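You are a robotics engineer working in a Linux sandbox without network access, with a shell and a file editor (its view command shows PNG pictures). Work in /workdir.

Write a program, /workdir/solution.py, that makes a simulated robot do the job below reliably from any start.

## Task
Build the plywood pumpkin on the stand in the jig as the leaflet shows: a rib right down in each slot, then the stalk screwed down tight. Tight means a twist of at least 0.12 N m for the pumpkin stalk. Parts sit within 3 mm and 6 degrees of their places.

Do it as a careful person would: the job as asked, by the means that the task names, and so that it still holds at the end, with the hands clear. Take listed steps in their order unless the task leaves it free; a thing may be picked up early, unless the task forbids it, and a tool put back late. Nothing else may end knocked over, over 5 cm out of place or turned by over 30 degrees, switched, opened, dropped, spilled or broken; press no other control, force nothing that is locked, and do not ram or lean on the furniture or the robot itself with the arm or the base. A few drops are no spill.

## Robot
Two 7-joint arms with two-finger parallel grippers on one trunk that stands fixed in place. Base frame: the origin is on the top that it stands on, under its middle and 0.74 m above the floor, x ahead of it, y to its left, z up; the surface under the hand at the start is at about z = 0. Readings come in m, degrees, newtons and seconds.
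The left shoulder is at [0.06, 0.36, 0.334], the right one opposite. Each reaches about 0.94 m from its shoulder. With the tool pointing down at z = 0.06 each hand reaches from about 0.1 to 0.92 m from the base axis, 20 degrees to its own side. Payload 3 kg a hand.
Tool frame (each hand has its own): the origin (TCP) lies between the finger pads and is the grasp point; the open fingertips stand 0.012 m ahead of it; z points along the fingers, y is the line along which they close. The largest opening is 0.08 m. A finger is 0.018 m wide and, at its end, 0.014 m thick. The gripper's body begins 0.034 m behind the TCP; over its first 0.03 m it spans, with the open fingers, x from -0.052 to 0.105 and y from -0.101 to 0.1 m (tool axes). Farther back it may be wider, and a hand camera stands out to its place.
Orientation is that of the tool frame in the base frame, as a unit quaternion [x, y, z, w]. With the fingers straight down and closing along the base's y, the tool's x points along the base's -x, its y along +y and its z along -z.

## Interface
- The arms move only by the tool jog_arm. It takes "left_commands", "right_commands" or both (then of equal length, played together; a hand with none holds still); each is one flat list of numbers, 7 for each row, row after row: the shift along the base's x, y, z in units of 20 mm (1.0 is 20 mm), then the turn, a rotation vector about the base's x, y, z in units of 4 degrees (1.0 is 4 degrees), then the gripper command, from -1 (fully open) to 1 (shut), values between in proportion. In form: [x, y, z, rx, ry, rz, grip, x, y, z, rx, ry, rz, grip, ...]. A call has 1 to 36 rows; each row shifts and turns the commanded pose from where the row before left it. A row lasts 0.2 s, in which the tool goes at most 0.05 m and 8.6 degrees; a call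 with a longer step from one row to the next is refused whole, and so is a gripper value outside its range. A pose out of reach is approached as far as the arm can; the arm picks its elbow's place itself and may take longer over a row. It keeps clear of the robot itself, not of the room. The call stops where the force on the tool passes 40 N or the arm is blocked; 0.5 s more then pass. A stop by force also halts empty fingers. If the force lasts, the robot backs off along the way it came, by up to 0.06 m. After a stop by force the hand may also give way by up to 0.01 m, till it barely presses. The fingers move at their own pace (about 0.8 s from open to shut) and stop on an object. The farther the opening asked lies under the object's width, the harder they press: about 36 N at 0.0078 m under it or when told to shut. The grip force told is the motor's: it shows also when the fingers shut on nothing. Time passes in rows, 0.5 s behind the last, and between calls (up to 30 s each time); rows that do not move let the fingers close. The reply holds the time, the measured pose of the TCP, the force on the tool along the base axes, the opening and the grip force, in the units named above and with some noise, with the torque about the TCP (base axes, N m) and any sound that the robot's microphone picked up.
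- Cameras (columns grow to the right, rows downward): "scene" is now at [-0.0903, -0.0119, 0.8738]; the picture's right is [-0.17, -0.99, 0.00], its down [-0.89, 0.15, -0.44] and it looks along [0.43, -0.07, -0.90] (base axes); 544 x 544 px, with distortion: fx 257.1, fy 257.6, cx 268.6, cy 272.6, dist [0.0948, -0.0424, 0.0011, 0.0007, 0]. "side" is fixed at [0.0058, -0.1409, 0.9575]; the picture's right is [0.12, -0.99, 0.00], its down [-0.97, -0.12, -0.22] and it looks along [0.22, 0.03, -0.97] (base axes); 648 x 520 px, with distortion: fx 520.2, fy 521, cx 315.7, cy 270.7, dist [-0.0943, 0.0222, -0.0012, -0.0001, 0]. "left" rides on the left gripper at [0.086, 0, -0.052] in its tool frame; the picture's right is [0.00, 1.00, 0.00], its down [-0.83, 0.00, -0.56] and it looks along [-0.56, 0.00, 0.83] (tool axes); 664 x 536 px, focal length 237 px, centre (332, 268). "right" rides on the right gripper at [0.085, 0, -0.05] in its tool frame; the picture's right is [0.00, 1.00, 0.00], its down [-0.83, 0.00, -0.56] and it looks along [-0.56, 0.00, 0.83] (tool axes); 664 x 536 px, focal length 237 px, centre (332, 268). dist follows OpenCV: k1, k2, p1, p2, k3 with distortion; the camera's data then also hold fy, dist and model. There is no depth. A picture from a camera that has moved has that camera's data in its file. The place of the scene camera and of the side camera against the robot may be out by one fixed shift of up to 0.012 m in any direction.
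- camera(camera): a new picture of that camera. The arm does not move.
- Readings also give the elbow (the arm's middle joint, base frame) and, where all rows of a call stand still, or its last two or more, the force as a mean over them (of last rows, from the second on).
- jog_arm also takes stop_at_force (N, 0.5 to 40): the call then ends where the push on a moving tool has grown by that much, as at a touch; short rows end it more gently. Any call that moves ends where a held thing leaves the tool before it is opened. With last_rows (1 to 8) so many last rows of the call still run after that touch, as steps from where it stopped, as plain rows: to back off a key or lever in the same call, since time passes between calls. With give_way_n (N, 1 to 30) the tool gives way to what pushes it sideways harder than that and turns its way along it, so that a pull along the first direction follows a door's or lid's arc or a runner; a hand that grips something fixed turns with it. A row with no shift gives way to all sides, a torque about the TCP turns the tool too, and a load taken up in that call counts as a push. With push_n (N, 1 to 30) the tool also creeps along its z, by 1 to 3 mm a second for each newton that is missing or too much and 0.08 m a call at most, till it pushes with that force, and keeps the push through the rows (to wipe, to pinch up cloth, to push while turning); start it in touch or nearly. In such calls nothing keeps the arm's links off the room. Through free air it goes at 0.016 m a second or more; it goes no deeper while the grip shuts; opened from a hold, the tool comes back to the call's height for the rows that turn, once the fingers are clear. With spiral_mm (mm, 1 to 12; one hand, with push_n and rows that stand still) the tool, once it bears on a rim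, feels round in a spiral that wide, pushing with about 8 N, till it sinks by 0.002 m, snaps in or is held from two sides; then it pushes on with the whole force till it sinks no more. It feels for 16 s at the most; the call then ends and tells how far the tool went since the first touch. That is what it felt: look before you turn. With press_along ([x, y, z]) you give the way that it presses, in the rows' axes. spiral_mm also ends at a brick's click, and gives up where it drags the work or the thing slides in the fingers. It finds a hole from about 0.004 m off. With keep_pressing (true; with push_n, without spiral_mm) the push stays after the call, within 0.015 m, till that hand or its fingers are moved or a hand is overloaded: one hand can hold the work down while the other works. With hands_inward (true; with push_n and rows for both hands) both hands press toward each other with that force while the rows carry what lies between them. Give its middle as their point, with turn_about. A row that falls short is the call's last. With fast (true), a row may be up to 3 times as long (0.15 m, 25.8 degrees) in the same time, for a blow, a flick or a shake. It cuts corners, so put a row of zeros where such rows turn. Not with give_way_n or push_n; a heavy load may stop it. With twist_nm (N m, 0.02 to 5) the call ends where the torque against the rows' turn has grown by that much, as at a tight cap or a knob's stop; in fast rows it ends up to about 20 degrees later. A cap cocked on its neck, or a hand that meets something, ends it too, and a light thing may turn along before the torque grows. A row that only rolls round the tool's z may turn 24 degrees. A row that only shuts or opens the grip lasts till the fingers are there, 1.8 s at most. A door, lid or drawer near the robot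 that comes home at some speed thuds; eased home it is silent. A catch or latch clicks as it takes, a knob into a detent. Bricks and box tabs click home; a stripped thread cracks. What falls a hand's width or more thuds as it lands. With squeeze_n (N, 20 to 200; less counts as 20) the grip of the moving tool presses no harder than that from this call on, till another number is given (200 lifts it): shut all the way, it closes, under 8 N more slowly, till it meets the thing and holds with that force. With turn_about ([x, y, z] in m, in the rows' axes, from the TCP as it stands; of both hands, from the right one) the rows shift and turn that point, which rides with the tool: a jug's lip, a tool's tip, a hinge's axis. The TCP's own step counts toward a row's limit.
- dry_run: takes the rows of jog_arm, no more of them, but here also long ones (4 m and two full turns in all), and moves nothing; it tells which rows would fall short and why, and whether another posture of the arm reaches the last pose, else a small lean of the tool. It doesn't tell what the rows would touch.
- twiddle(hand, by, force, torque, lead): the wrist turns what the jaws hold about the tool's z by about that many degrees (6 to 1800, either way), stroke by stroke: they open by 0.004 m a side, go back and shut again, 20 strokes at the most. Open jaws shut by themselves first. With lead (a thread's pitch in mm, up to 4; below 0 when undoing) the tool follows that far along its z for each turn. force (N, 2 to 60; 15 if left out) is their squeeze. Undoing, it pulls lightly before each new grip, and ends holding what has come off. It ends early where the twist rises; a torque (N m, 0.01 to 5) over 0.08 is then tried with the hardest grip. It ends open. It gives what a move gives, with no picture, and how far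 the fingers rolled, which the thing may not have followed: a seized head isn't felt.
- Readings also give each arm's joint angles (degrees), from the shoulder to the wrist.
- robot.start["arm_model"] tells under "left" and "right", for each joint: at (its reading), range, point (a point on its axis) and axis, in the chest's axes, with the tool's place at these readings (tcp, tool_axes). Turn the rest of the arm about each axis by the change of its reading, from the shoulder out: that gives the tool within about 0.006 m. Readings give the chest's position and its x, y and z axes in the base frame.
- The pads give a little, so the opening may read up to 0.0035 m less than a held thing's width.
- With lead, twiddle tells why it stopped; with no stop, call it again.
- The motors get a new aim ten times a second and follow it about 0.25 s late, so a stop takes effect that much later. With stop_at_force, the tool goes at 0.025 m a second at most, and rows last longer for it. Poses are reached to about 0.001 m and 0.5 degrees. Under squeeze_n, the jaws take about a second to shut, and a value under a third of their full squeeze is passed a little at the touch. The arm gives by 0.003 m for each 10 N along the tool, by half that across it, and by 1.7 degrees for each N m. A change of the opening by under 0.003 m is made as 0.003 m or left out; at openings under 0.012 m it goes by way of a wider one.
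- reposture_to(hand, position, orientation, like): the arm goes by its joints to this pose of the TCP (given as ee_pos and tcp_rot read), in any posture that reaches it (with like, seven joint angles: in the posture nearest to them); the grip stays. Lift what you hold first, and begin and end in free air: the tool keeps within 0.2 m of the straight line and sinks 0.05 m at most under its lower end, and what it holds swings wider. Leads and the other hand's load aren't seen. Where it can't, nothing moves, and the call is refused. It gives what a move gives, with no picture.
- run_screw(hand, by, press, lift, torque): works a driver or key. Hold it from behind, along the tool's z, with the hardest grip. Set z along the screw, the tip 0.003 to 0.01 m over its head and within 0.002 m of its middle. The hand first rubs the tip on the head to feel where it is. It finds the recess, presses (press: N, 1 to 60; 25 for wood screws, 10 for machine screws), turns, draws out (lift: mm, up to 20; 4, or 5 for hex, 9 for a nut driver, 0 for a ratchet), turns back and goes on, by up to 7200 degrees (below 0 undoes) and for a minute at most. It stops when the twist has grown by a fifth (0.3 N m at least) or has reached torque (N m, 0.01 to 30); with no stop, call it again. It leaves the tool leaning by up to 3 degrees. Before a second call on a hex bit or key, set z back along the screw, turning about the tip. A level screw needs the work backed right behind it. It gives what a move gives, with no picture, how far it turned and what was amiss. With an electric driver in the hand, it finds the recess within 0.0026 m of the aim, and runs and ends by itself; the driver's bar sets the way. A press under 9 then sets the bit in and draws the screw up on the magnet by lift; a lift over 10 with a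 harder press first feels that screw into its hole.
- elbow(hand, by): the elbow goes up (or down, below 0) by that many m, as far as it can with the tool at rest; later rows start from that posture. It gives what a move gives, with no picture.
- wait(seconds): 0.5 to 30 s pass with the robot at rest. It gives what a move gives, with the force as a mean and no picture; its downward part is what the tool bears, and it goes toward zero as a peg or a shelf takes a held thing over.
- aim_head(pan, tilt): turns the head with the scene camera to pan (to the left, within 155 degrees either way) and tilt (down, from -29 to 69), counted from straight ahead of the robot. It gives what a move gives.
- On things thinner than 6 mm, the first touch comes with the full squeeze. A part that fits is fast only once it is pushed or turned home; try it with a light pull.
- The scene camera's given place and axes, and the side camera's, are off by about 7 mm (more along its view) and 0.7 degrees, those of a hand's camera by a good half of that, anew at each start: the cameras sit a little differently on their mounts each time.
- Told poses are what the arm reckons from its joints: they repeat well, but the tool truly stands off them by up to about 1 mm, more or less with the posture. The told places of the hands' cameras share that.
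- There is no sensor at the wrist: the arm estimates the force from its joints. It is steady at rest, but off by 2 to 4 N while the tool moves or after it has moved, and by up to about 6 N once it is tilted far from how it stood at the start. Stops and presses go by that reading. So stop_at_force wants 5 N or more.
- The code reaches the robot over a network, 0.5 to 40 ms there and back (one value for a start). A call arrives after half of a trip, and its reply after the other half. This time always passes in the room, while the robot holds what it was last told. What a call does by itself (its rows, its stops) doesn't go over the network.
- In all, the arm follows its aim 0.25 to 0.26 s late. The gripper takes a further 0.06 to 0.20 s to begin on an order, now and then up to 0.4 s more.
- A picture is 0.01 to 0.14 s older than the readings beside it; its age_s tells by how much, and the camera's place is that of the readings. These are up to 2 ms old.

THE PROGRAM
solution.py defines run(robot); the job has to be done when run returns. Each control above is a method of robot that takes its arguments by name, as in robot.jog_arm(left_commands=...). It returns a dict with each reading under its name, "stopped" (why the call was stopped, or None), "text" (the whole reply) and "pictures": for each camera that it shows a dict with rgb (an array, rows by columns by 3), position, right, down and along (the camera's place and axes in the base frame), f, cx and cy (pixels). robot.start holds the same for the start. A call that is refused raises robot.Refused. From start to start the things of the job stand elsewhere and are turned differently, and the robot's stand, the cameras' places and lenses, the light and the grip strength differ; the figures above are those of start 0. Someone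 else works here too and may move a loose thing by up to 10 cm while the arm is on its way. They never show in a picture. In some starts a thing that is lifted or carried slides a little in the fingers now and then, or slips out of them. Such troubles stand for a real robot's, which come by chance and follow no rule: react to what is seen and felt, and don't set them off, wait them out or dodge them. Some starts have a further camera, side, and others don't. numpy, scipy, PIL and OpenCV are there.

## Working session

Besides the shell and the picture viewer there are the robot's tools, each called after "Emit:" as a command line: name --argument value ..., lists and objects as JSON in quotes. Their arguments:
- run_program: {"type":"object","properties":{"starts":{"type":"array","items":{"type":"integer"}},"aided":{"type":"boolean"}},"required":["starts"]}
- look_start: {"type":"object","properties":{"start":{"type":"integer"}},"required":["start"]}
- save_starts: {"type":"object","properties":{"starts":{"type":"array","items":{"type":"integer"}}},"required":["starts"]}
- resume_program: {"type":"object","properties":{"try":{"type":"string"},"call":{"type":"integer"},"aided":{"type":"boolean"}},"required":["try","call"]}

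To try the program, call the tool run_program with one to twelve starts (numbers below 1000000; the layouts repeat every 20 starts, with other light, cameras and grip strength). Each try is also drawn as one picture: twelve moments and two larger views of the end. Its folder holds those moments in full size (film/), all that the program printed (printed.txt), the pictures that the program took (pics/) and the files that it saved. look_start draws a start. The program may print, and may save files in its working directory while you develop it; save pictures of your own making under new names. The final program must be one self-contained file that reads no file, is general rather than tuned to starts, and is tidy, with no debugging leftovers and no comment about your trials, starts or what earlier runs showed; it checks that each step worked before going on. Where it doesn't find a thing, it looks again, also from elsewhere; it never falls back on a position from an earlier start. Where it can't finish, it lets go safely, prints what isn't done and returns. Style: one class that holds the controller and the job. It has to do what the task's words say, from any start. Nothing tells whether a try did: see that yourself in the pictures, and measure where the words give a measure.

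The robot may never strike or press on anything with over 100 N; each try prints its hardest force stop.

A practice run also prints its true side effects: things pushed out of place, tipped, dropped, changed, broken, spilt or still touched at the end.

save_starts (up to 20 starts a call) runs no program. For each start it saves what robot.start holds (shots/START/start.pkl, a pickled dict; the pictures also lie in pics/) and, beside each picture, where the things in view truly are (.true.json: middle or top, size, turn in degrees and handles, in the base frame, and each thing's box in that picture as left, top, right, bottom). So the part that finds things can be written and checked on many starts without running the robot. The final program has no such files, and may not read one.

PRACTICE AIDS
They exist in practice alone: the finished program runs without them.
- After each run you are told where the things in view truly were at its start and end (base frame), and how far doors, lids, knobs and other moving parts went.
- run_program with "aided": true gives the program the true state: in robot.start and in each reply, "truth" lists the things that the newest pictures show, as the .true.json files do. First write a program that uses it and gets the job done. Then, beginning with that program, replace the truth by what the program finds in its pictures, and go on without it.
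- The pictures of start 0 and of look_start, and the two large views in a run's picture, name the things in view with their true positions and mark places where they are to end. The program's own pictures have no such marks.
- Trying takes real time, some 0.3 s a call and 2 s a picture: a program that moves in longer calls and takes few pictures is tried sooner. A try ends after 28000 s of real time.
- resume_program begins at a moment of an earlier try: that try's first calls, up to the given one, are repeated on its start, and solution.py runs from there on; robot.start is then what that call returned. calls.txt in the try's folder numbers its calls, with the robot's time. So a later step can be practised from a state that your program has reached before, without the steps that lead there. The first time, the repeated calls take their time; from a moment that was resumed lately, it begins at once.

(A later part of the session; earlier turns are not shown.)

Emit:
run_program --starts '[28,34,30,33,38,25]' --aided true

```text
start 28: the program ran to its end; ended at 410 s after 399 calls; force stops 1, the hardest at 40 N; side effects: none; picture: runs/017_start28/film.png
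truly, at the start (base frame, m): pumpkin rib middle [0.25, 0.051, 0.067], turned 90.0 degrees; pumpkin rib middle [0.315, 0.051, 0.067], turned 90.0 degrees; pumpkin rib middle [0.38, 0.051, 0.067], turned 90.0 degrees; pumpkin rib middle [0.25, -0.321, 0.067], turned -90.0 degrees; pumpkin rib middle [0.315, -0.321, 0.067], turned -90.0 degrees; pumpkin rib middle [0.38, -0.321, 0.067], turned -90.0 degrees; pumpkin stalk middle [0.067, -0.179, 0.021], turned 42.0 degrees; pumpkin leaflet middle [0.542, -0.126, 0.133], turned -86.0 degrees; slotted oak stand middle [0.315, -0.135, 0.064], turned -90.0 degrees; bow-tie wedge middle [0.345, 0.2, 0.007], turned -20.0 degrees
truly, at the end (base frame, m): pumpkin rib middle [0.412, -0.179, 0.01], turned -11.0 degrees; pumpkin rib middle [0.315, -0.085, 0.073], turned 99.0 degrees; pumpkin rib middle [0.362, -0.105, 0.078], turned 41.0 degrees; pumpkin rib middle [0.25, -0.321, 0.067], turned -90.0 degrees; pumpkin rib middle [0.315, -0.321, 0.067], turned -90.0 degrees; pumpkin rib middle [0.38, -0.321, 0.067], turned -90.0 degrees; pumpkin stalk middle [0.067, -0.179, 0.021], turned 42.0 degrees
Stopped: there is no room to set a part down
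Not done: 4 slots are without a rib; the stalk is not screwed down tight.
-0.4 ['BACKOFF', 'SHOWN (arr', 'BACKOFF', 'SHOWN (arr', 'BACKOFF', 'VIA', 'SHOWN (arr', 'LAYDOWN', 'VIA', 'FOUND [', 'BACKOFF', 'BACKOFF', 'VIA', 'VIA', 'VIA', 'VIA', 'VIA', 'VIA', 'VIA', 'VIA', 'VIA', 'VIA', 'VIA', 'VIA', 'LAYDOWN', 'VIA', 'VIA', 'VIA', 'VIA', 'VIA', 'VIA', 'VIA', 'VIA', 'VIA', 'VIA', 'VIA', 'VIA', 'VIA', 'VIA', 'VIA', 'VIA', 'VIA', 'VIA', 'VIA', 'VIA', 'VIA', 'VIA', 'VIA', 'VIA', 'VIA', 'VIA', 'VIA', 'VIA', 'VIA', 'VIA', 'VIA', 'VIA', 'VIA', 'VIA', 'VIA', 'VIA']

start 34: the program ran to its end; ended at 542 s after 369 calls; force stops 0; side effects: none; picture: runs/017_start34/film.png
truly, at the start (base frame, m): pumpkin rib middle [0.3, 0.051, 0.067], turned 90.0 degrees; pumpkin rib middle [0.365, 0.051, 0.067], turned 90.0 degrees; pumpkin rib middle [0.43, 0.051, 0.067], turned 90.0 degrees; pumpkin rib middle [0.3, -0.321, 0.067], turned -90.0 degrees; pumpkin rib middle [0.365, -0.321, 0.067], turned -90.0 degrees; pumpkin rib middle [0.43, -0.321, 0.067], turned -90.0 degrees; pumpkin stalk middle [0.229, -0.311, 0.021], turned 127.0 degrees; pumpkin leaflet middle [0.583, -0.149, 0.133], turned -97.0 degrees; slotted oak stand middle [0.365, -0.135, 0.064], turned -90.0 degrees; bow-tie wedge middle [0.395, 0.2, 0.007], turned -20.0 degrees; bow-tie wedge middle [0.325, 0.2, 0.007], turned -120.0 degrees; grooved frame rail middle [0.36, 0.27, 0.011], turned 0.0 degrees
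truly, at the end (base frame, m): pumpkin rib middle [0.322, -0.109, 0.067], turned 150.0 degrees; pumpkin rib middle [0.366, -0.085, 0.067], turned 90.0 degrees; pumpkin rib middle [0.409, -0.111, 0.067], turned 30.0 degrees; pumpkin rib middle [0.364, -0.185, 0.067], turned -90.0 degrees; pumpkin rib middle [0.408, -0.161, 0.067], turned -30.0 degrees; pumpkin rib middle [0.321, -0.159, 0.067], turned -150.0 degrees; pumpkin stalk middle [0.365, -0.135, 0.139], turned -109.0 degrees
Done: six ribs are down in their slots and the stalk is tight.
-0.3861 ['LOST [0.3', 'FOUND [363', 'SHOWN (arr', 'BACKOFF', 'BACKOFF', 'SHOWN (arr', 'BACKOFF', 'STALK SLID']

start 30: the program ran to its end; ended at 464 s after 285 calls; force stops 0; side effects: none; picture: runs/017_start30/film.png
truly, at the start (base frame, m): pumpkin rib middle [0.3, 0.051, 0.067], turned 90.0 degrees; pumpkin rib middle [0.365, 0.051, 0.067], turned 90.0 degrees; pumpkin rib middle [0.43, 0.051, 0.067], turned 90.0 degrees; pumpkin rib middle [0.3, -0.321, 0.067], turned -90.0 degrees; pumpkin rib middle [0.365, -0.321, 0.067], turned -90.0 degrees; pumpkin rib middle [0.43, -0.321, 0.067], turned -90.0 degrees; pumpkin stalk middle [0.239, -0.207, 0.021], turned 163.0 degrees; pumpkin leaflet middle [0.598, -0.212, 0.133], turned -97.0 degrees; bow-tie wedge middle [0.395, 0.2, 0.007], turned -20.0 degrees; bow-tie wedge middle [0.325, 0.2, 0.007], turned -120.0 degrees; slotted oak stand middle [0.365, -0.135, 0.064], turned -90.0 degrees; grooved frame rail middle [0.36, 0.27, 0.011], turned 0.0 degrees; grooved frame rail middle [0.36, 0.34, 0.011], turned 0.0 degrees
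truly, at the end (base frame, m): pumpkin rib middle [0.321, -0.11, 0.067], turned 150.0 degrees; pumpkin rib middle [0.364, -0.084, 0.067], turned 90.0 degrees; pumpkin rib middle [0.408, -0.109, 0.067], turned 31.0 degrees; pumpkin rib middle [0.321, -0.16, 0.067], turned -149.0 degrees; pumpkin rib middle [0.365, -0.185, 0.067], turned -90.0 degrees; pumpkin rib middle [0.408, -0.159, 0.067], turned -29.0 degrees; pumpkin stalk middle [0.365, -0.135, 0.139], turned 96.0 degrees
Done: six ribs are down in their slots and the stalk is tight.
-0.3761 []

start 33: the program ran to its end; ended at 1475 s after 1320 calls; force stops 3, the hardest at 40 N; side effects: pk base was pushed out of place; picture: runs/017_start33/film.png
truly, at the start (base frame, m): pumpkin rib middle [0.25, 0.051, 0.067], turned 90.0 degrees; pumpkin rib middle [0.315, 0.051, 0.067], turned 90.0 degrees; pumpkin rib middle [0.38, 0.051, 0.067], turned 90.0 degrees; pumpkin rib middle [0.25, -0.321, 0.067], turned -90.0 degrees; pumpkin rib middle [0.315, -0.321, 0.067], turned -90.0 degrees; pumpkin rib middle [0.38, -0.321, 0.067], turned -90.0 degrees; pumpkin stalk middle [0.163, -0.212, 0.021], turned 121.0 degrees; pumpkin leaflet middle [0.526, -0.142, 0.133], turned -93.0 degrees; bow-tie wedge middle [0.345, 0.2, 0.007], turned -20.0 degrees; slotted oak stand middle [0.315, -0.135, 0.064], turned -90.0 degrees
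truly, at the end (base frame, m): pumpkin rib middle [0.349, -0.049, 0.079], turned 158.0 degrees; pumpkin rib middle [0.387, -0.222, 0.011], turned 59.0 degrees; pumpkin rib middle [0.436, -0.033, 0.072], turned 40.0 degrees; pumpkin rib middle [0.25, -0.321, 0.067], turned -90.0 degrees; pumpkin rib middle [0.223, -0.238, 0.01], turned 131.0 degrees; pumpkin rib middle [0.515, 0.179, 0.004], turned -30.0 degrees; pumpkin stalk middle [0.162, -0.211, 0.021], turned 120.0 degrees
solution.py:1493: UserWarning: Gimbal lock detected. Setting third angle to zero since it is not possible to uniquely determine all angles.
  plan = self.go_for([plan for rib in self.loose for plan in self.loose_plans(rib)])
Stopped: the ribs would not go into their slots
Not done: 3 slots are without a rib; the stalk is not screwed down tight.
-0.3929 ['BACKOFF', 'SHOWN (arr', 'LAYDOWN', 'FOUND [147', 'LAYDOWN', 'FOUND [169', 'LAYDOWN', 'NOSWING [', 'NOSWING [', 'NOSWING [', 'NOSWING [', 'NOSWING [', 'NOSWING [', 'NOSWING [', 'NOSWING [', 'NOSWING [', 'NOSWING [', 'NOSWING [', 'NOSWING [', 'VIA', 'VIA', 'VIA', 'FOUND [600', 'VIA', 'LAYDOWN', 'FOUND [', 'LAYDOWN', 'NOSWING [', 'NOSWING [', 'NOSWING [', 'NOSWING [', 'NOSWING [', 'NOSWING [', 'NOSWING [', 'NOSWING [', 'NOSWING [', 'NOSWING [', 'NOSWING [', 'NOSWING [', 'NOSWING [', 'VIA', 'NOSWING [', 'VIA', 'NOSWING [', 'VIA', 'NOSWING [', 'VIA', 'NOSWING [', 'NOSWING [', 'NOSWING [', 'NOSWING [', 'NOSWING [', 'NOSWING [', 'NOSWING [', 'NOSWING [', 'NOSWING [', 'NOSWING [', 'NOSWING [', 'NOSWING [', 'FOUND [437', 'NOSWING [55.', 'NOSWING [55.', 'NOSWING [55.', 'LAYDOWN', 'VIA', 'VIA', 'FOUND [387', 'NOGRIP [', 'FOUND [387', 'NOT SEAT', 'NOSWING [', 'NOSWING [', 'NOSWING [', 'NOSWING [', 'FOUND [388', 'NOGRIP [', 'FOUND [', 'NOT SEAT', 'NOSWING [',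 'NOSWING [', 'NOSWING [', 'NOSWING [', 'FOUND [389', 'NOGRIP [', 'NOSWING [', 'NOSWING [', 'NOSWING [', 'NOSWING [', 'FOUND [388', 'NOGRIP [', 'NOSWING [', 'NOSWING [', 'NOSWING [', 'NOSWING [', 'FOUND [389', 'NOGRIP [', 'NOSWING [', 'NOSWING [', 'NOSWING [', 'NOSWING [', 'FOUND [388', 'NOGRIP [', 'VIA', 'VIA', 'FOUND [389', 'NOGRIP [', 'VIA', 'FOUND [388', 'NOGRIP [', 'NOSWING [', 'NOSWING [', 'NOSWING [', 'NOSWING [', 'FOUND [389', 'NOGRIP [', 'VIA', 'FOUND [389', 'NOGRIP [', 'VIA', 'FOUND [389', 'NOGRIP [', 'VIA', 'FOUND [389', 'NOGRIP [', 'VIA', 'FOUND [389', 'NOGRIP [']

start 38: the program ran to its end; ended at 484 s after 324 calls; force stops 0; side effects: none; picture: runs/017_start38/film.png
truly, at the start (base frame, m): pumpkin rib middle [0.3, 0.051, 0.067], turned 90.0 degrees; pumpkin rib middle [0.365, 0.051, 0.067], turned 90.0 degrees; pumpkin rib middle [0.43, 0.051, 0.067], turned 90.0 degrees; pumpkin rib middle [0.3, -0.321, 0.067], turned -90.0 degrees; pumpkin rib middle [0.365, -0.321, 0.067], turned -90.0 degrees; pumpkin rib middle [0.43, -0.321, 0.067], turned -90.0 degrees; pumpkin stalk middle [0.181, -0.259, 0.021], turned 111.0 degrees; pumpkin leaflet middle [0.572, -0.111, 0.133], turned -94.0 degrees; slotted oak stand middle [0.365, -0.135, 0.064], turned -90.0 degrees
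truly, at the end (base frame, m): pumpkin rib middle [0.321, -0.109, 0.067], turned 150.0 degrees; pumpkin rib middle [0.365, -0.084, 0.067], turned 90.0 degrees; pumpkin rib middle [0.408, -0.11, 0.067], turned 30.0 degrees; pumpkin rib middle [0.364, -0.185, 0.067], turned -91.0 degrees; pumpkin rib middle [0.408, -0.16, 0.067], turned -31.0 degrees; pumpkin rib middle [0.321, -0.159, 0.067], turned -151.0 degrees; pumpkin stalk middle [0.365, -0.135, 0.139], turned -159.0 degrees
Done: six ribs are down in their slots and the stalk is tight.
-0.3757 ['NOSWING [', 'NOSWING [', 'NOSWING [', 'LOST [', 'FOUND [', 'VIA']

start 25: the program ran to its end; ended at 469 s after 284 calls; force stops 0; side effects: none; picture: runs/017_start25/film.png
truly, at the start (base frame, m): pumpkin rib middle [0.3, 0.051, 0.067], turned 90.0 degrees; pumpkin rib middle [0.365, 0.051, 0.067], turned 90.0 degrees; pumpkin rib middle [0.43, 0.051, 0.067], turned 90.0 degrees; pumpkin rib middle [0.3, -0.321, 0.067], turned -90.0 degrees; pumpkin rib middle [0.365, -0.321, 0.067], turned -90.0 degrees; pumpkin rib middle [0.43, -0.321, 0.067], turned -90.0 degrees; pumpkin stalk middle [0.19, -0.218, 0.021], turned 80.0 degrees; pumpkin leaflet middle [0.584, -0.048, 0.133], turned -83.0 degrees; slotted oak stand middle [0.365, -0.135, 0.064], turned -90.0 degrees; bow-tie wedge middle [0.395, 0.2, 0.007], turned -20.0 degrees
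truly, at the end (base frame, m): pumpkin rib middle [0.321, -0.11, 0.067], turned 151.0 degrees; pumpkin rib middle [0.364, -0.084, 0.067], turned 91.0 degrees; pumpkin rib middle [0.408, -0.109, 0.067], turned 31.0 degrees; pumpkin rib middle [0.322, -0.16, 0.067], turned -149.0 degrees; pumpkin rib middle [0.365, -0.184, 0.067], turned -89.0 degrees; pumpkin rib middle [0.408, -0.159, 0.067], turned -29.0 degrees; pumpkin stalk middle [0.365, -0.134, 0.139], turned 132.0 degrees
Done: six ribs are down in their slots and the stalk is tight.
-0.3759 ['VIA']
```

```bash
cd /workdir; awk '/^[0-9]/{n=$1} n>45 && n<200' runs/017_start28/trace.txt | grep -v "cam$\|VIA\|stand " | sed 's/  */ /g; s/pumpkin//; s/.stop_at_force./saf/; s/the force on the tool changed.*aske*//' | cut -c1-215 | head -150
```

```text
46 repl t34.7 [ 304.1 -117.4 199.8] w0.0801 F[1.7, -0.2, -0.2] ['hand', 'like', 'position', 'orientation'] [] 
51 repl t37.1 [ 286.5 -134.8 200.1] w0.0801 F[2.7, -0.7, -0.3] ['hand', 'like', 'position', 'orientation'] [] 
 survey 10 [ 3.5 0.7 -7.9] [-0.3 0.4 -0. ] [ 314.8 -135.1 0. ] [-0. 0. 0.1] [0.91, 0.95, 0.95, 0.93, 0.95, 0.97, 0.94] [ 67. -179.7 -0.3] [ 0. -0.1 -22.1] ('[ 445.9 -133.2 0.9] [-0.1 -0. 4.4]', 0.93) [0.59, 0.49]
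54 repl t49.4 [386.6 360.1 764.3] w0.0801 F[1.6, -0.3, -0.3] ['hand', 'like', 'position', 'orientation'] [] 
57 repr t53.0 [ 276.1 -280.1 359.7] w0.0801 F[0.3, 1.0, 0.8] ['hand', 'like', 'position', 'orientation'] [] 
62 repr t58.0 [239.7 -5.6 359.4] w0.0801 F[0.5, -1.1, 0.1] ['hand', 'like', 'position', 'orientation'] [] 
67 repr t63.2 [ 320.9 -159.1 200.1] w0.0801 F[0.3, -0.1, 1.2] ['hand', 'like', 'position', 'orientation'] [] 
72 repr t66.7 [ 332.4 -117.7 199.8] w0.0801 F[0.7, -0.7, -0.3] ['hand', 'like', 'position', 'orientation'] [] 
77 repr t74.5 [ 308.1 -110.5 200.2] w0.0801 F[0.5, -1.0, 0.1] ['hand', 'like', 'position', 'orientation'] [] 
82 repr t76.6 [ 290.6 -128.7 200. ] w0.0801 F[0.6, -1.0, 1.0] ['hand', 'like', 'position', 'orientation'] [] 
 survey [-3.4 1.4 2.9] [-0.4 0.1 0.2] [ 314.6 -135.3 0. ] [-0. 0. 0.] 0.89
87 repr t86.5 [379.1 60.2 197.1] w0.0801 F[-0.3, 0.0, 0.0] ['hand', 'like', 'position', 'orientation'] [] 
89 jogr t87.9 [380.1 60.5 156.1] w0.0239 F[1.0, -0.5, 0.2] [] [] | rib [10 0 89] z[0.009, 0.125] y90.0 t0
 plan right 20.1 hold [ 59. 0. 101.] [180. 0. 180.] 0.024 lean 0 [49.7, 12.3, 2.9, 131.8, -1.1, 35.9, -36.4]
 pre [-0.8 -0.6 0. ] [-0.1 0.1 -0. ] 0.91
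91 jogr t88.8 [380. 60.5 156.3] w0.0239 F[1.0, -0.5, 0.1] [] [] | rib [10 0 89] z[0.009, 0.125] y90.0 t0
92 jogr t91.7 [379.6 60. 104.5] w0.0239 F[1.6, -0.2, 1.3] [saf] [] | rib [ 9 0 37] z[0.009, 0.125] y90.0 t0
93 jogr t92.6 [380.6 59.6 100.9] w0.0239 F[1.4, -0.5, 1.7] [saf] [] | rib [ 8 1 34] z[0.009, 0.125] y90.0 t0
94 jogr t93.6 [380.5 59.7 101.1] w0.0081 F[1.6, -0.6, 1.5] [] [] | rib [ 8 0 34] z[0.009, 0.125] y90.0 t0
 grip [ 0. 0.1 -0.1] [ 0.3 0.1 -0.1] 0.9 0.89
96 jogr t95.1 [380.3 60.4 146.7] w0.0081 F[-0.1, -0.6, -0.1] [] [] | rib [ 9 0 34] z[0.055, 0.171] y90.0 t0
 held [([[-0.0, -0.1, -0.0], [-0.0, 0.0, -0.0]], 0.93, 0.89), ([[0.2, -0.0, -0.7], [0.4, 0.1, -0.6]], 0.82, 0.89)]
 carry 1
99 jogr t97.9 [ 365. -106.3 146.3] w0.0081 F[-0.8, 1.3, -0.8] [] [] | rib [ 9 0 34] z[0.054, 0.17] y31.0 t0
 held [([[-0.0, 0.2, -0.0], [-0.0, 0.0, -0.0]], 0.84, 0.8), ([[0.7, 0.2, -0.6], [0.5, 0.0, -0.7]], 0.76, 0.8)]
101 jogr t103.7 [ 365.7 -104.9 101.3] w0.0081 F[-0.1, -0.4, 0.7] [saf] ['row 25 : '] | rib [ 9 0 34] z[0.009, 0.125] y30.0 t0
 gap -0.1 [[0.4, 0.3], [0.6, 0.5]]
102 jogr t104.6 [ 365.7 -104.9 101.3] w0.0239 F[0.0, -0.3, 0.4] [] [] | rib [ 9 0 34] z[0.009, 0.125] y30.0 t0
103 jogr t105.7 [ 365.3 -105.4 156.1] w0.0239 F[-1.1, 0.6, -1.4] [] [] | rib [ 8 0 89] z[0.009, 0.125] y30.0 t0
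 check 30 [ 0. -0.2 0.2] 0.8 60
107 jogr t110.7 [ 365.5 -104.7 197.2] w0.0239 F[-0.3, 0.7, -1.0] [] [] 
108 repr t112.4 [314. 60.6 196.5] w0.0239 F[-0.3, -0.5, 0.1] ['hand', 'like', 'position', 'orientation'] [] 
110 jogr t113.3 [315.3 59.9 155.9] w0.0239 F[-0.4, -0.9, -0.1] [] [] | rib [ 9 0 89] z[0.009, 0.125] y90.0 t0
 plan right 14.4 hold [ 59. 0. 101.] [180. 0. 180.] 0.024 lean 0 [53.4, 7.3, 5.2, 139.1, -0.9, 33.6, -30.4]
 pre [-0.7 -1.1 -0. ] [-0.3 0.1 -0. ] 0.88
112 jogr t114.2 [315.4 59.9 156.2] w0.0239 F[-0.3, -0.9, -0.1] [] [] | rib [ 9 0 89] z[0.009, 0.125] y90.0 t0
113 jogr t116.9 [315. 59.9 105.7] w0.0239 F[0.0, 0.1, 1.2] [saf] [] | rib [ 9 0 39] z[0.009, 0.125] y90.0 t0
114 jogr t118.0 [315. 59.3 101.3] w0.0239 F[-0.3, 0.0, 1.4] [saf] [] | rib [ 8 0 34] z[0.009, 0.125] y90.0 t0
115 jogr t119.2 [315.1 59.4 101.4] w0.0081 F[-0.4, 0.0, 1.6] [] [] | rib [ 8 0 34] z[0.009, 0.125] y90.0 t0
 grip [ 0.1 0.2 -0. ] [ 0.1 0.2 -0.1] 0.85 0.89
117 jogr t120.6 [314.4 59.1 146.6] w0.0081 F[0.2, -0.9, -1.2] [] [] | rib [ 9 0 34] z[0.055, 0.17] y90.0 t0
 held [([[0.0, -0.2, -0.0], [0.0, 0.1, 0.0]], 0.91, 0.89), ([[-0.0, -0.2, -0.6], [0.4, 0.1, -0.5]], 0.84, 0.89)]
 carry 1
120 jogr t122.5 [314.7 -76.6 146.2] w0.0081 F[0.9, 0.9, -0.5] [] [] | rib [ 8 1 34] z[0.054, 0.17] y90.0 t0
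 held [([[0.0, -0.1, -0.0], [0.0, -0.0, -0.0]], 0.85, 0.8), ([[0.4, -0.1, -0.4], [0.3, 0.0, -0.4]], 0.78, 0.8)]
122 jogr t128.2 [314.5 -76. 101.4] w0.0081 F[0.9, -0.3, 0.5] [saf] ['row 25 : '] | rib [ 9 0 34] z[0.009, 0.125] y91.0 t0
 gap -0.3 [[0.3, 0.1], [0.5, -0.1]]
123 jogr t129.1 [314.5 -76.1 101.3] w0.0239 F[1.0, -0.5, 0.2] [] [] | rib [ 9 0 34] z[0.009, 0.125] y91.0 t0
124 jogr t130.2 [313.9 -75.6 156.4] w0.0239 F[1.2, -1.6, -1.1] [] [] | rib [ 9 -1 89] z[0.009, 0.125] y91.0 t0
 check 90 [ 0.2 -0.2 0.4] 0.89 85
128 jogr t134.8 [314.7 -75.7 196.8] w0.0239 F[0.6, 0.2, -2.2] [] [] 
129 repr t136.7 [250.2 60.1 196.7] w0.0239 F[-0.2, -0.2, -0.8] ['hand', 'like', 'position', 'orientation'] [] 
131 jogr t138.4 [248.4 60.2 156.3] w0.0239 F[1.9, -0.4, -0.5] [] [] | rib [ 9 -1 89] z[0.009, 0.125] y90.0 t0
 plan right 22.3 hold [ 59. 0. 101.] [180. 0. 180.] 0.024 lean 0 [57.0, 3.1, 8.8, 144.9, -1.1, 32.2, -23.7]
 pre [-0.3 -0.4 -0.1] [0.1 0. 0. ] 0.87
133 jogr t139.2 [248.5 60.2 156.4] w0.0239 F[1.9, -0.4, -0.5] [] [] | rib [ 9 -1 89] z[0.009, 0.125] y90.0 t0
134 jogr t142.0 [250.3 59.8 105.5] w0.0239 F[1.0, -0.5, -0.2] [saf] [] | rib [ 9 0 39] z[0.009, 0.125] y90.0 t0
135 jogr t143.1 [250.5 59.8 100.4] w0.0239 F[0.9, -0.2, 0.7] [saf] [] | rib [ 9 0 33] z[0.009, 0.125] y90.0 t0
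136 jogr t144.2 [250.5 59.8 100.5] w0.0081 F[0.8, -0.2, 0.8] [] [] | rib [ 9 0 34] z[0.009, 0.125] y90.0 t0
 grip [ 0.1 0.1 -0.1] [ 0.3 0.1 -0. ] 0.89 0.89
138 jogr t145.6 [249.9 59.2 146.5] w0.0081 F[0.8, -0.4, -2.1] [] [] | rib [ 9 0 34] z[0.055, 0.171] y90.0 t0
 held [([[-0.0, -0.2, 0.0], [0.0, -0.0, 0.0]], 0.85, 0.89), ([[0.2, -0.2, -1.0], [0.8, 0.1, -0.9]], 0.88, 0.89)]
 carry 1
141 jogr t148.6 [ 262.9 -105.3 144.6] w0.0081 F[0.6, -0.5, -1.3] [] [] | rib [ 9 0 34] z[0.053, 0.169] y150.0 t0
 held [([[0.0, 0.2, 0.0], [0.0, 0.1, 0.0]], 0.9, 0.8), ([[0.2, 0.2, 0.2], [-0.1, 0.2, 0.1]], 0.86, 0.6)]
143 jogr t153.0 [ 265. -105.6 112.9] w0.0081 F[1.0, -1.0, -0.8] [saf] ['row 19 : '] | rib [ 9 0 33] z[0.022, 0.138] y150.0 t0
 gap 12.3 [[-1.6, -0.4], [-1.0, -0.6]]
144 jogr t169.9 [ 263.7 -106.2 108.2] w0.0081 F[-0.6, 1.6, 9.3] ['push_n', 'spiral_mm', 'press_along'] ['the right tool went since the first touch: [-0.001, -0.0011,'] | rib [14 0 29] z[0.016, 0.141] y149.0 t9
 SPIRAL gap 7.6
145 jogr t171.0 [ 262.6 -107.7 123. ] w0.0081 F[-0.5, -1.0, -1.0] [] [] | rib [14 0 30] z[0.031, 0.156] y149.0 t8
 held [([[-0.0, 0.1, 0.0], [-0.0, 0.0, 0.0]], 0.38, 0.2), ([[0.1, -0.0, 0.8], [0.4, -0.1, 0.9]], 0.4, 0.4)]
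 BACKOFF
147 jogr t173.1 [ 262.4 -107.6 152.9] w0.0081 F[0.4, -0.3, -0.6] [saf] [] | rib [14 0 29] z[0.061, 0.186] y149.0 t8
148 jogr t174.8 [ 353.3 -108.3 231.6] w0.0081 F[-1.5, 0.1, 0.2] [] [] | rib [10 0 32] z[0.141, 0.259] y150.0 t2
 held [([[-0.0, -0.1, 0.0], [-0.0, 0.0, 0.0]], 0.62, 0.11), ([[-2.4, -0.1, 0.7], [-0.6, -0.2, 1.2]], 0.68, 0.44)]
152 jogr t178.0 [ 412.9 -107.6 304.9] w0.0081 F[0.2, -0.4, -0.6] [] [] | rib [10 0 31] z[0.215, 0.333] y150.0 t2
153 repr t179.7 [312.6 131.4 297.6] w0.0081 F[1.1, -1.8, -0.1] ['hand', 'like', 'position', 'orientation'] [] | rib [10 -1 31] z[0.213, 0.325] y144.0 t23
155 jogr t181.0 [312. 130.5 196.4] w0.0081 F[0.0, -1.2, 1.9] [] [] | rib [10 0 31] z[0.112, 0.224] y145.0 t23
159 repl t184.8 [391.9 244.4 302.9] w0.0801 F[1.8, 0.5, -0.2] ['hand', 'like', 'position', 'orientation'] [] 
162 repl t188.6 [386. 360.5 764. ] w0.0801 F[0.2, -2.2, 0.2] ['hand', 'like', 'position', 'orientation'] [] 
 SHOWN (array([58.6, 1. , 98.2]), '[-3.4 -0.8 4.7] [0.2 2.2 0.3]', 0.93)
 own view [-0.2 0.7 -0.6] [-0.2 -0.2 -0.3] 0.89 0.78
 carry 2
164 jogr t192.6 [ 264.3 -105.4 143.8] w0.0081 F[0.1, 0.1, 0.3] [] [] | rib [ 9 0 31] z[0.053, 0.171] y150.0 t2
 held [([[-0.0, 0.3, -0.0], [-0.0, 0.1, -0.0]], 0.4, 0.0), ([[-0.4, 0.0, -1.0], [-0.8, 0.0, -1.1]], 0.55, 0.8)]
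 BACKOFF
166 jogr t194.7 [ 263.8 -105. 173.7] w0.0081 F[-0.2, -1.0, -1.1] [saf] [] | rib [ 9 0 31] z[0.083, 0.201] y150.0 t2
167 jogr t196.4 [ 354.7 -105.8 229.2] w0.0081 F[-0.5, 0.1, -0.7] [] [] | rib [ 8 0 32] z[0.137, 0.257] y150.0 t3
 held [([[-0.0, -0.3, -0.0], [-0.0, 0.0, -0.0]], 0.51, 0.11), ([[-0.2, 0.0, -1.6], [-0.1, 0.0, -1.5]], 0.67, 0.22)]
171 jogr t200.1 [ 414.1 -105.5 308. ] w0.0081 F[1.1, 0.0, -0.1] [] [] | rib [ 9 0 32] z[0.216, 0.336] y150.0 t3
172 repr t201.7 [311.4 132.3 296.8] w0.0081 F[2.2, -1.4, -1.2] ['hand', 'like', 'position', 'orientation'] [] | rib [ 9 0 33] z[0.212, 0.323] y145.0 t23
174 jogr t203.1 [312. 132.5 195.5] w0.0081 F[-0.1, -1.2, -0.3] [] [] | rib [ 8 0 32] z[0.111, 0.222] y145.0 t23
178 repl t206.9 [391.3 246. 300.4] w0.0801 F[0.7, 0.3, 1.9] ['hand', 'like', 'position', 'orientation'] [] 
181 repl t210.8 [386.4 359.7 763.8] w0.0801 F[0.7, 0.0, -0.7] ['hand', 'like', 'position', 'orientation'] [] 
 SHOWN (array([58.4, 0.7, 99.2]), '[ 5.4 -0.3 -3.2] [ 0.2 -2.7 0.1]', 0.94)
 own view [-0. 0.4 -0. ] [-0.1 -0.3 -0.2] 0.84 0.78
 carry 2
183 jogr t214.6 [ 264.4 -105.4 144.3] w0.0081 F[-0.9, -0.3, -0.5] [] [] | rib [ 8 0 31] z[0.055, 0.17] y150.0 t0
 held [([[-0.0, -0.0, -0.0], [-0.1, -0.0, -0.0]], 0.54, 0.8), ([[-0.8, -0.1, 0.3], [-0.4, -0.1, 0.4]], 0.53, 0.8)]
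 BACKOFF
185 jogr t216.7 [ 263.7 -105.4 174.6] w0.0081 F[0.3, -0.8, -0.4] [saf] [] | rib [ 9 0 32] z[0.085, 0.201] y150.0 t0
186 jogr t218.4 [ 355.1 -105.7 229.7] w0.0081 F[-0.1, 0.1, 0.0] [] [] | rib [ 9 0 32] z[0.14, 0.256] y150.0 t1
 held [([[0.0, 0.1, 0.0], [0.0, 0.0, 0.0]], 0.78, 0.44), ([[1.0, 0.1, -0.7], [0.4, 0.1, -0.8]], 0.77, 0.56)]
 carry by travel
190 jogr t220.2 [ 414.4 -105.2 275. ] w0.0081 F[-0.7, -0.5, -1.4] [] [] | rib [ 8 -1 32] z[0.185, 0.302] y150.0 t1
191 repr t223.6 [ 387.1 -360.5 764. ] w0.0081 F[0.6, -1.0, 0.8] ['hand', 'like', 'position', 'orientation'] [] | rib [ 8 1 32] z[0.673, 0.791] y0.0 t1
192 repr t227.2 [ 264.3 -105.4 275.7] w0.0081 F[0.4, 0.2, 1.0] ['hand', 'like', 'position', 'orientation'] [] | rib [ 8 0 32] z[0.186, 0.302] y150.0 t0
194 jogr t228.6 [ 263.9 -103.4 196.3] w0.0081 F[-0.7, -1.6, 1.6] [] ['row 5 : the force on the tool passed its limit at 40 N (the '] | rib [ 7 -1 23] z[0.112, 0.235] y150.0 t6
 held [([[-0.0, 0.3, 0.0], [-0.0, -0.2, 0.0]], 0.43, 0.0), ([[0.6, 0.3, 1.1], [0.4, -0.2, 1.0]], 0.52, 0.44)]
198 jogr t231.9 [ 264.1 -103.3 307.1] w0.0081 F[0.6, 0.5, -0.8] [] [] | rib [ 7 0 23] z[0.223, 0.345] y150.0 t6
199 repr t234.0 [313. 130.6 297. ] w0.0081 F[-0.7, -1.2, 0.5] ['hand', 'like', 'position', 'orientation'] [] | rib [ 7 0 23] z[0.219, 0.333] y143.0 t23
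```

View /workdir/runs/017_start28/film.png

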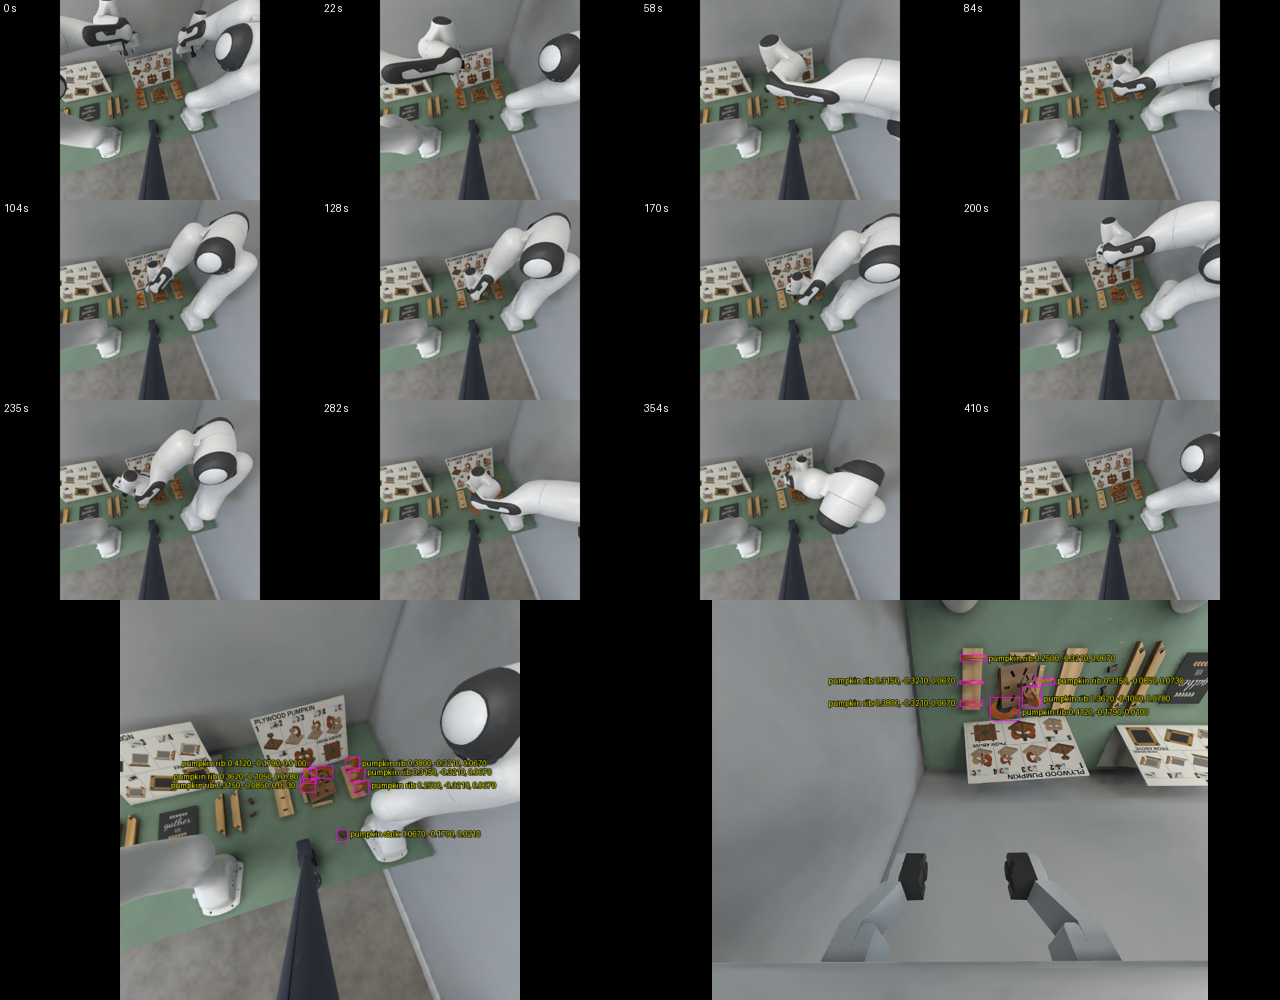

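```bash
cd /workdir && cat > tr2.sh <<'EOF'
#!/bin/sh
# tr2.sh RUNGLOB from to : compact full trace
f=$(ls -d /workdir/runs/$1 | tail -1)/trace.txt
awk -v a=$2 -v b=$3 '/^[0-9]/{n=$1} n>=a && n<=b' $f | grep -v "cam$\|VIA\|^ *stand " | sed "s/  */ /g; s/pumpkin//; s/.stop_at_force./saf/; s/the force on the tool changed.*aske*//; s/\['hand', 'like', 'position', 'orientation'\]//; s/\[\] *//g; s/ t[0-9.]* \[/ [/; s/w0.0/w/; s/'push_n', 'spiral_mm', 'press_along'/SP/" | grep -E "${4:-.}" | cut -c1-${W:-150}
EOF
chmod +x tr2.sh; ./tr2.sh 017_start28 200 300 | head -90
```

```text
201 jogr [313.5 130.6 196.2] w081 F[1.1, 0.9, -0.6] | rib [ 7 0 23] z[0.118, 0.232] y143.0 t23
205 repl [393.3 244.2 301.7] w801 F[0.7, -0.9, 0.8]  
208 repl [386.9 360.4 764. ] w801 F[0.5, 0.8, -1.3]  
 SHOWN (array([55. , 0.7, 90.1]), '[-5.3 -0.4 15.4] [ 0.1 5.8 -0. ]', 0.91)
 own view [-0.7 0.2 -1.5] [-0.2 0. -0. ] 0.85 0.92
 LAYDOWN
217 jogr [314. 130.2 261. ] w081 F[1.0, -1.3, -1.3] | rib [ 7 0 23] z[0.183, 0.297] y143.0 t23
218 repr [173.6 -55.8 249.7] w081 F[0.4, -1.7, -1.5]  | rib [ 7 0 23] z[0.183, 0.281] y-63.0 t40
220 jogr [174.2 -55.7 78.9] w081 F[0.0, -0.8, -2.1] | rib [ 7 0 24] z[0.012, 0.11] y-63.0 t40
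 put down [ 93.7 -30. -1.9] [-40.2 3.4 -62.8] lean 40 21.1
221 jogr [174.1 -55.6 63.8] w081 F[0.4, -1.5, 0.2] [saf] ['row 10 : '] | rib [ 7 0 24] z[-0.003, 0.095] y-63.0 t40
222 jogr [174.1 -55.6 63.7] w439 F[0.4, -1.2, -0.2] 
223 jogr [204.6 -38.1 106.1] w439 F[0.1, -1.0, -0.3] 
226 jogr [204.7 -38.1 231.3] w439 F[-0.1, -1.9, -2.2] 
227 repr [ 194.1 -184.8 329.8] w439 F[0.5, 2.2, 0.3]  
232 repr [285.5 -92.4 330. ] w439 F[0.9, -0.7, 0.6]  
237 repr [285.8 -25.5 330.4] w439 F[-0.3, -0.3, -0.1]  
242 repr [225.2 53.2 330.3] w439 F[1.0, -0.2, -0.8]  
 check 150 [ 0.2 0.4 -2.4] 0.12 350
 check 330 [-0.2 -0.2 1.2] 0.19 464
 check 270 [0.1 0.1 0.1] 0.14 296
 check 210 [-0. -0.1 2.9] 0.13 360
 spot [ 0.191 -0.044 0.017] ('[ 91.2 -33.6 2.5] [-89.4 -1.4 -58.1]', 0.77)
247 repr [ 386.7 -359.9 764.3] w439 F[0.4, -0.5, -1.5]  
248 repr [211.7 -96.9 210.4] w439 F[2.0, 0.4, 1.6]  
253 repr [242.2 -44.5 210.3] w439 F[0.6, -0.9, -0.4]  
258 repr [224.3 -2.3 210.4] w439 F[1.4, -1.4, -0.1]  
 FOUND [ 91.1 -33.7 3.1] [-89.9 -0.6 -58. ] [ 0.182 -0.045 0.004] 0.66 0.98
 loose plans 52 [31.5 33.6 35.1 35.5]
261 repr [ 386.2 -359.9 764.3] w439 F[0.1, 0.2, -0.9]  
268 repl [180.4 -64.2 198.6] w801 F[0.6, 0.2, 0.3]  
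270 jogl [180.4 -64.1 68.8] w439 F[0.3, 0.1, -1.6] 
 plan left 35.1 hold [ 74. -10.6 71.1] [ 0. 78. 90.] 0.044 lean 12 [-46.2, -26.5, 129.6, 145.0, 22.7, 24.2, 96.7]
 pre ('[ 0.4 -1.4 -0.4] [-0.4 -0.3 0.8]', 0.86)
272 jogl [180.4 -64.3 69.1] w439 F[0.2, 0.0, -1.6] 
273 jogl [189.7 -59.1 19.5] w439 F[1.0, 1.0, -0.2] [saf] 
274 jogl [191.6 -58.6 14. ] w439 F[2.6, 0.8, 1.9] [saf] ['row 5 : '] 
275 jogl [190.8 -58.4 14.7] w439 F[2.4, -0.2, 2.1] 
276 jogl [191. -58.4 14.6] w276 F[1.4, -1.2, 0.2] 
277 jogl [191.1 -58.1 60. ] w276 F[2.5, -1.8, 1.7] [saf] 
 edge held ('[-0.5 1.2 1. ] [ 0.2 0.8 -0.5]', 0.75)
281 jogl [190.8 -58.1 200.3] w276 F[1.9, -1.5, 2.1] 
282 repl [391.5 154. 269.2] w276 F[-1.6, 1.0, 0.1]  
 edge held ('[0.2 0. 0. ] [ 0. -0.2 0.2]', 0.78)
 meet left [478.9 152.1 214.8] [-50.9 -0.6 145.2] 17.8 taker [ 54. 0. 108.] [180. 0. 180.]
288 repr [330. 30.1 365.8] w439 F[0.2, -0.2, 1.0]  
290 jogr [363. 79.6 317.9] w239 F[0.9, -1.0, 0.5] 
291 jogr [363. 79.3 318.2] w239 F[0.8, -1.1, 0.4] 
292 jogr [384.6 110.4 286.4] w239 F[1.2, -1.0, 0.5] [saf] | rib [ 4 -1 46] z[0.218, 0.298] y145.0 t51
293 jogr [387.7 113.4 284.1] w239 F[0.6, -0.1, 0.5] [saf] | rib [ 3 0 41] z[0.218, 0.298] y145.0 t51
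294 jogr [387.5 113.6 283.4] w081 F[0.6, -0.5, 0.9] | rib [ 4 0 41] z[0.219, 0.298] y145.0 t51
295 jogl [391.5 153.7 269.2] w437 F[-0.2, 0.7, 1.0] 
296 jogl [443.9 231.1 344.5] w437 F[3.0, 0.2, 0.0] 
297 repl [386.7 360. 763.9] w437 F[0.4, -1.8, -0.3]  
 held [([[0.1, -0.8, 0.0], [0.0, -0.2, 0.0]], 0.72, 0.62), ([[0.6, -0.8, 0.0], [-0.1, -0.2, -0.2]], 0.75, 0.62)]
 carry 2
300 jogr [ 360.7 -162.8 151.2] w081 F[1.2, -1.5, 1.2] | rib [ 3 0 40] z[0.053, 0.169] y-30.0 t0
```

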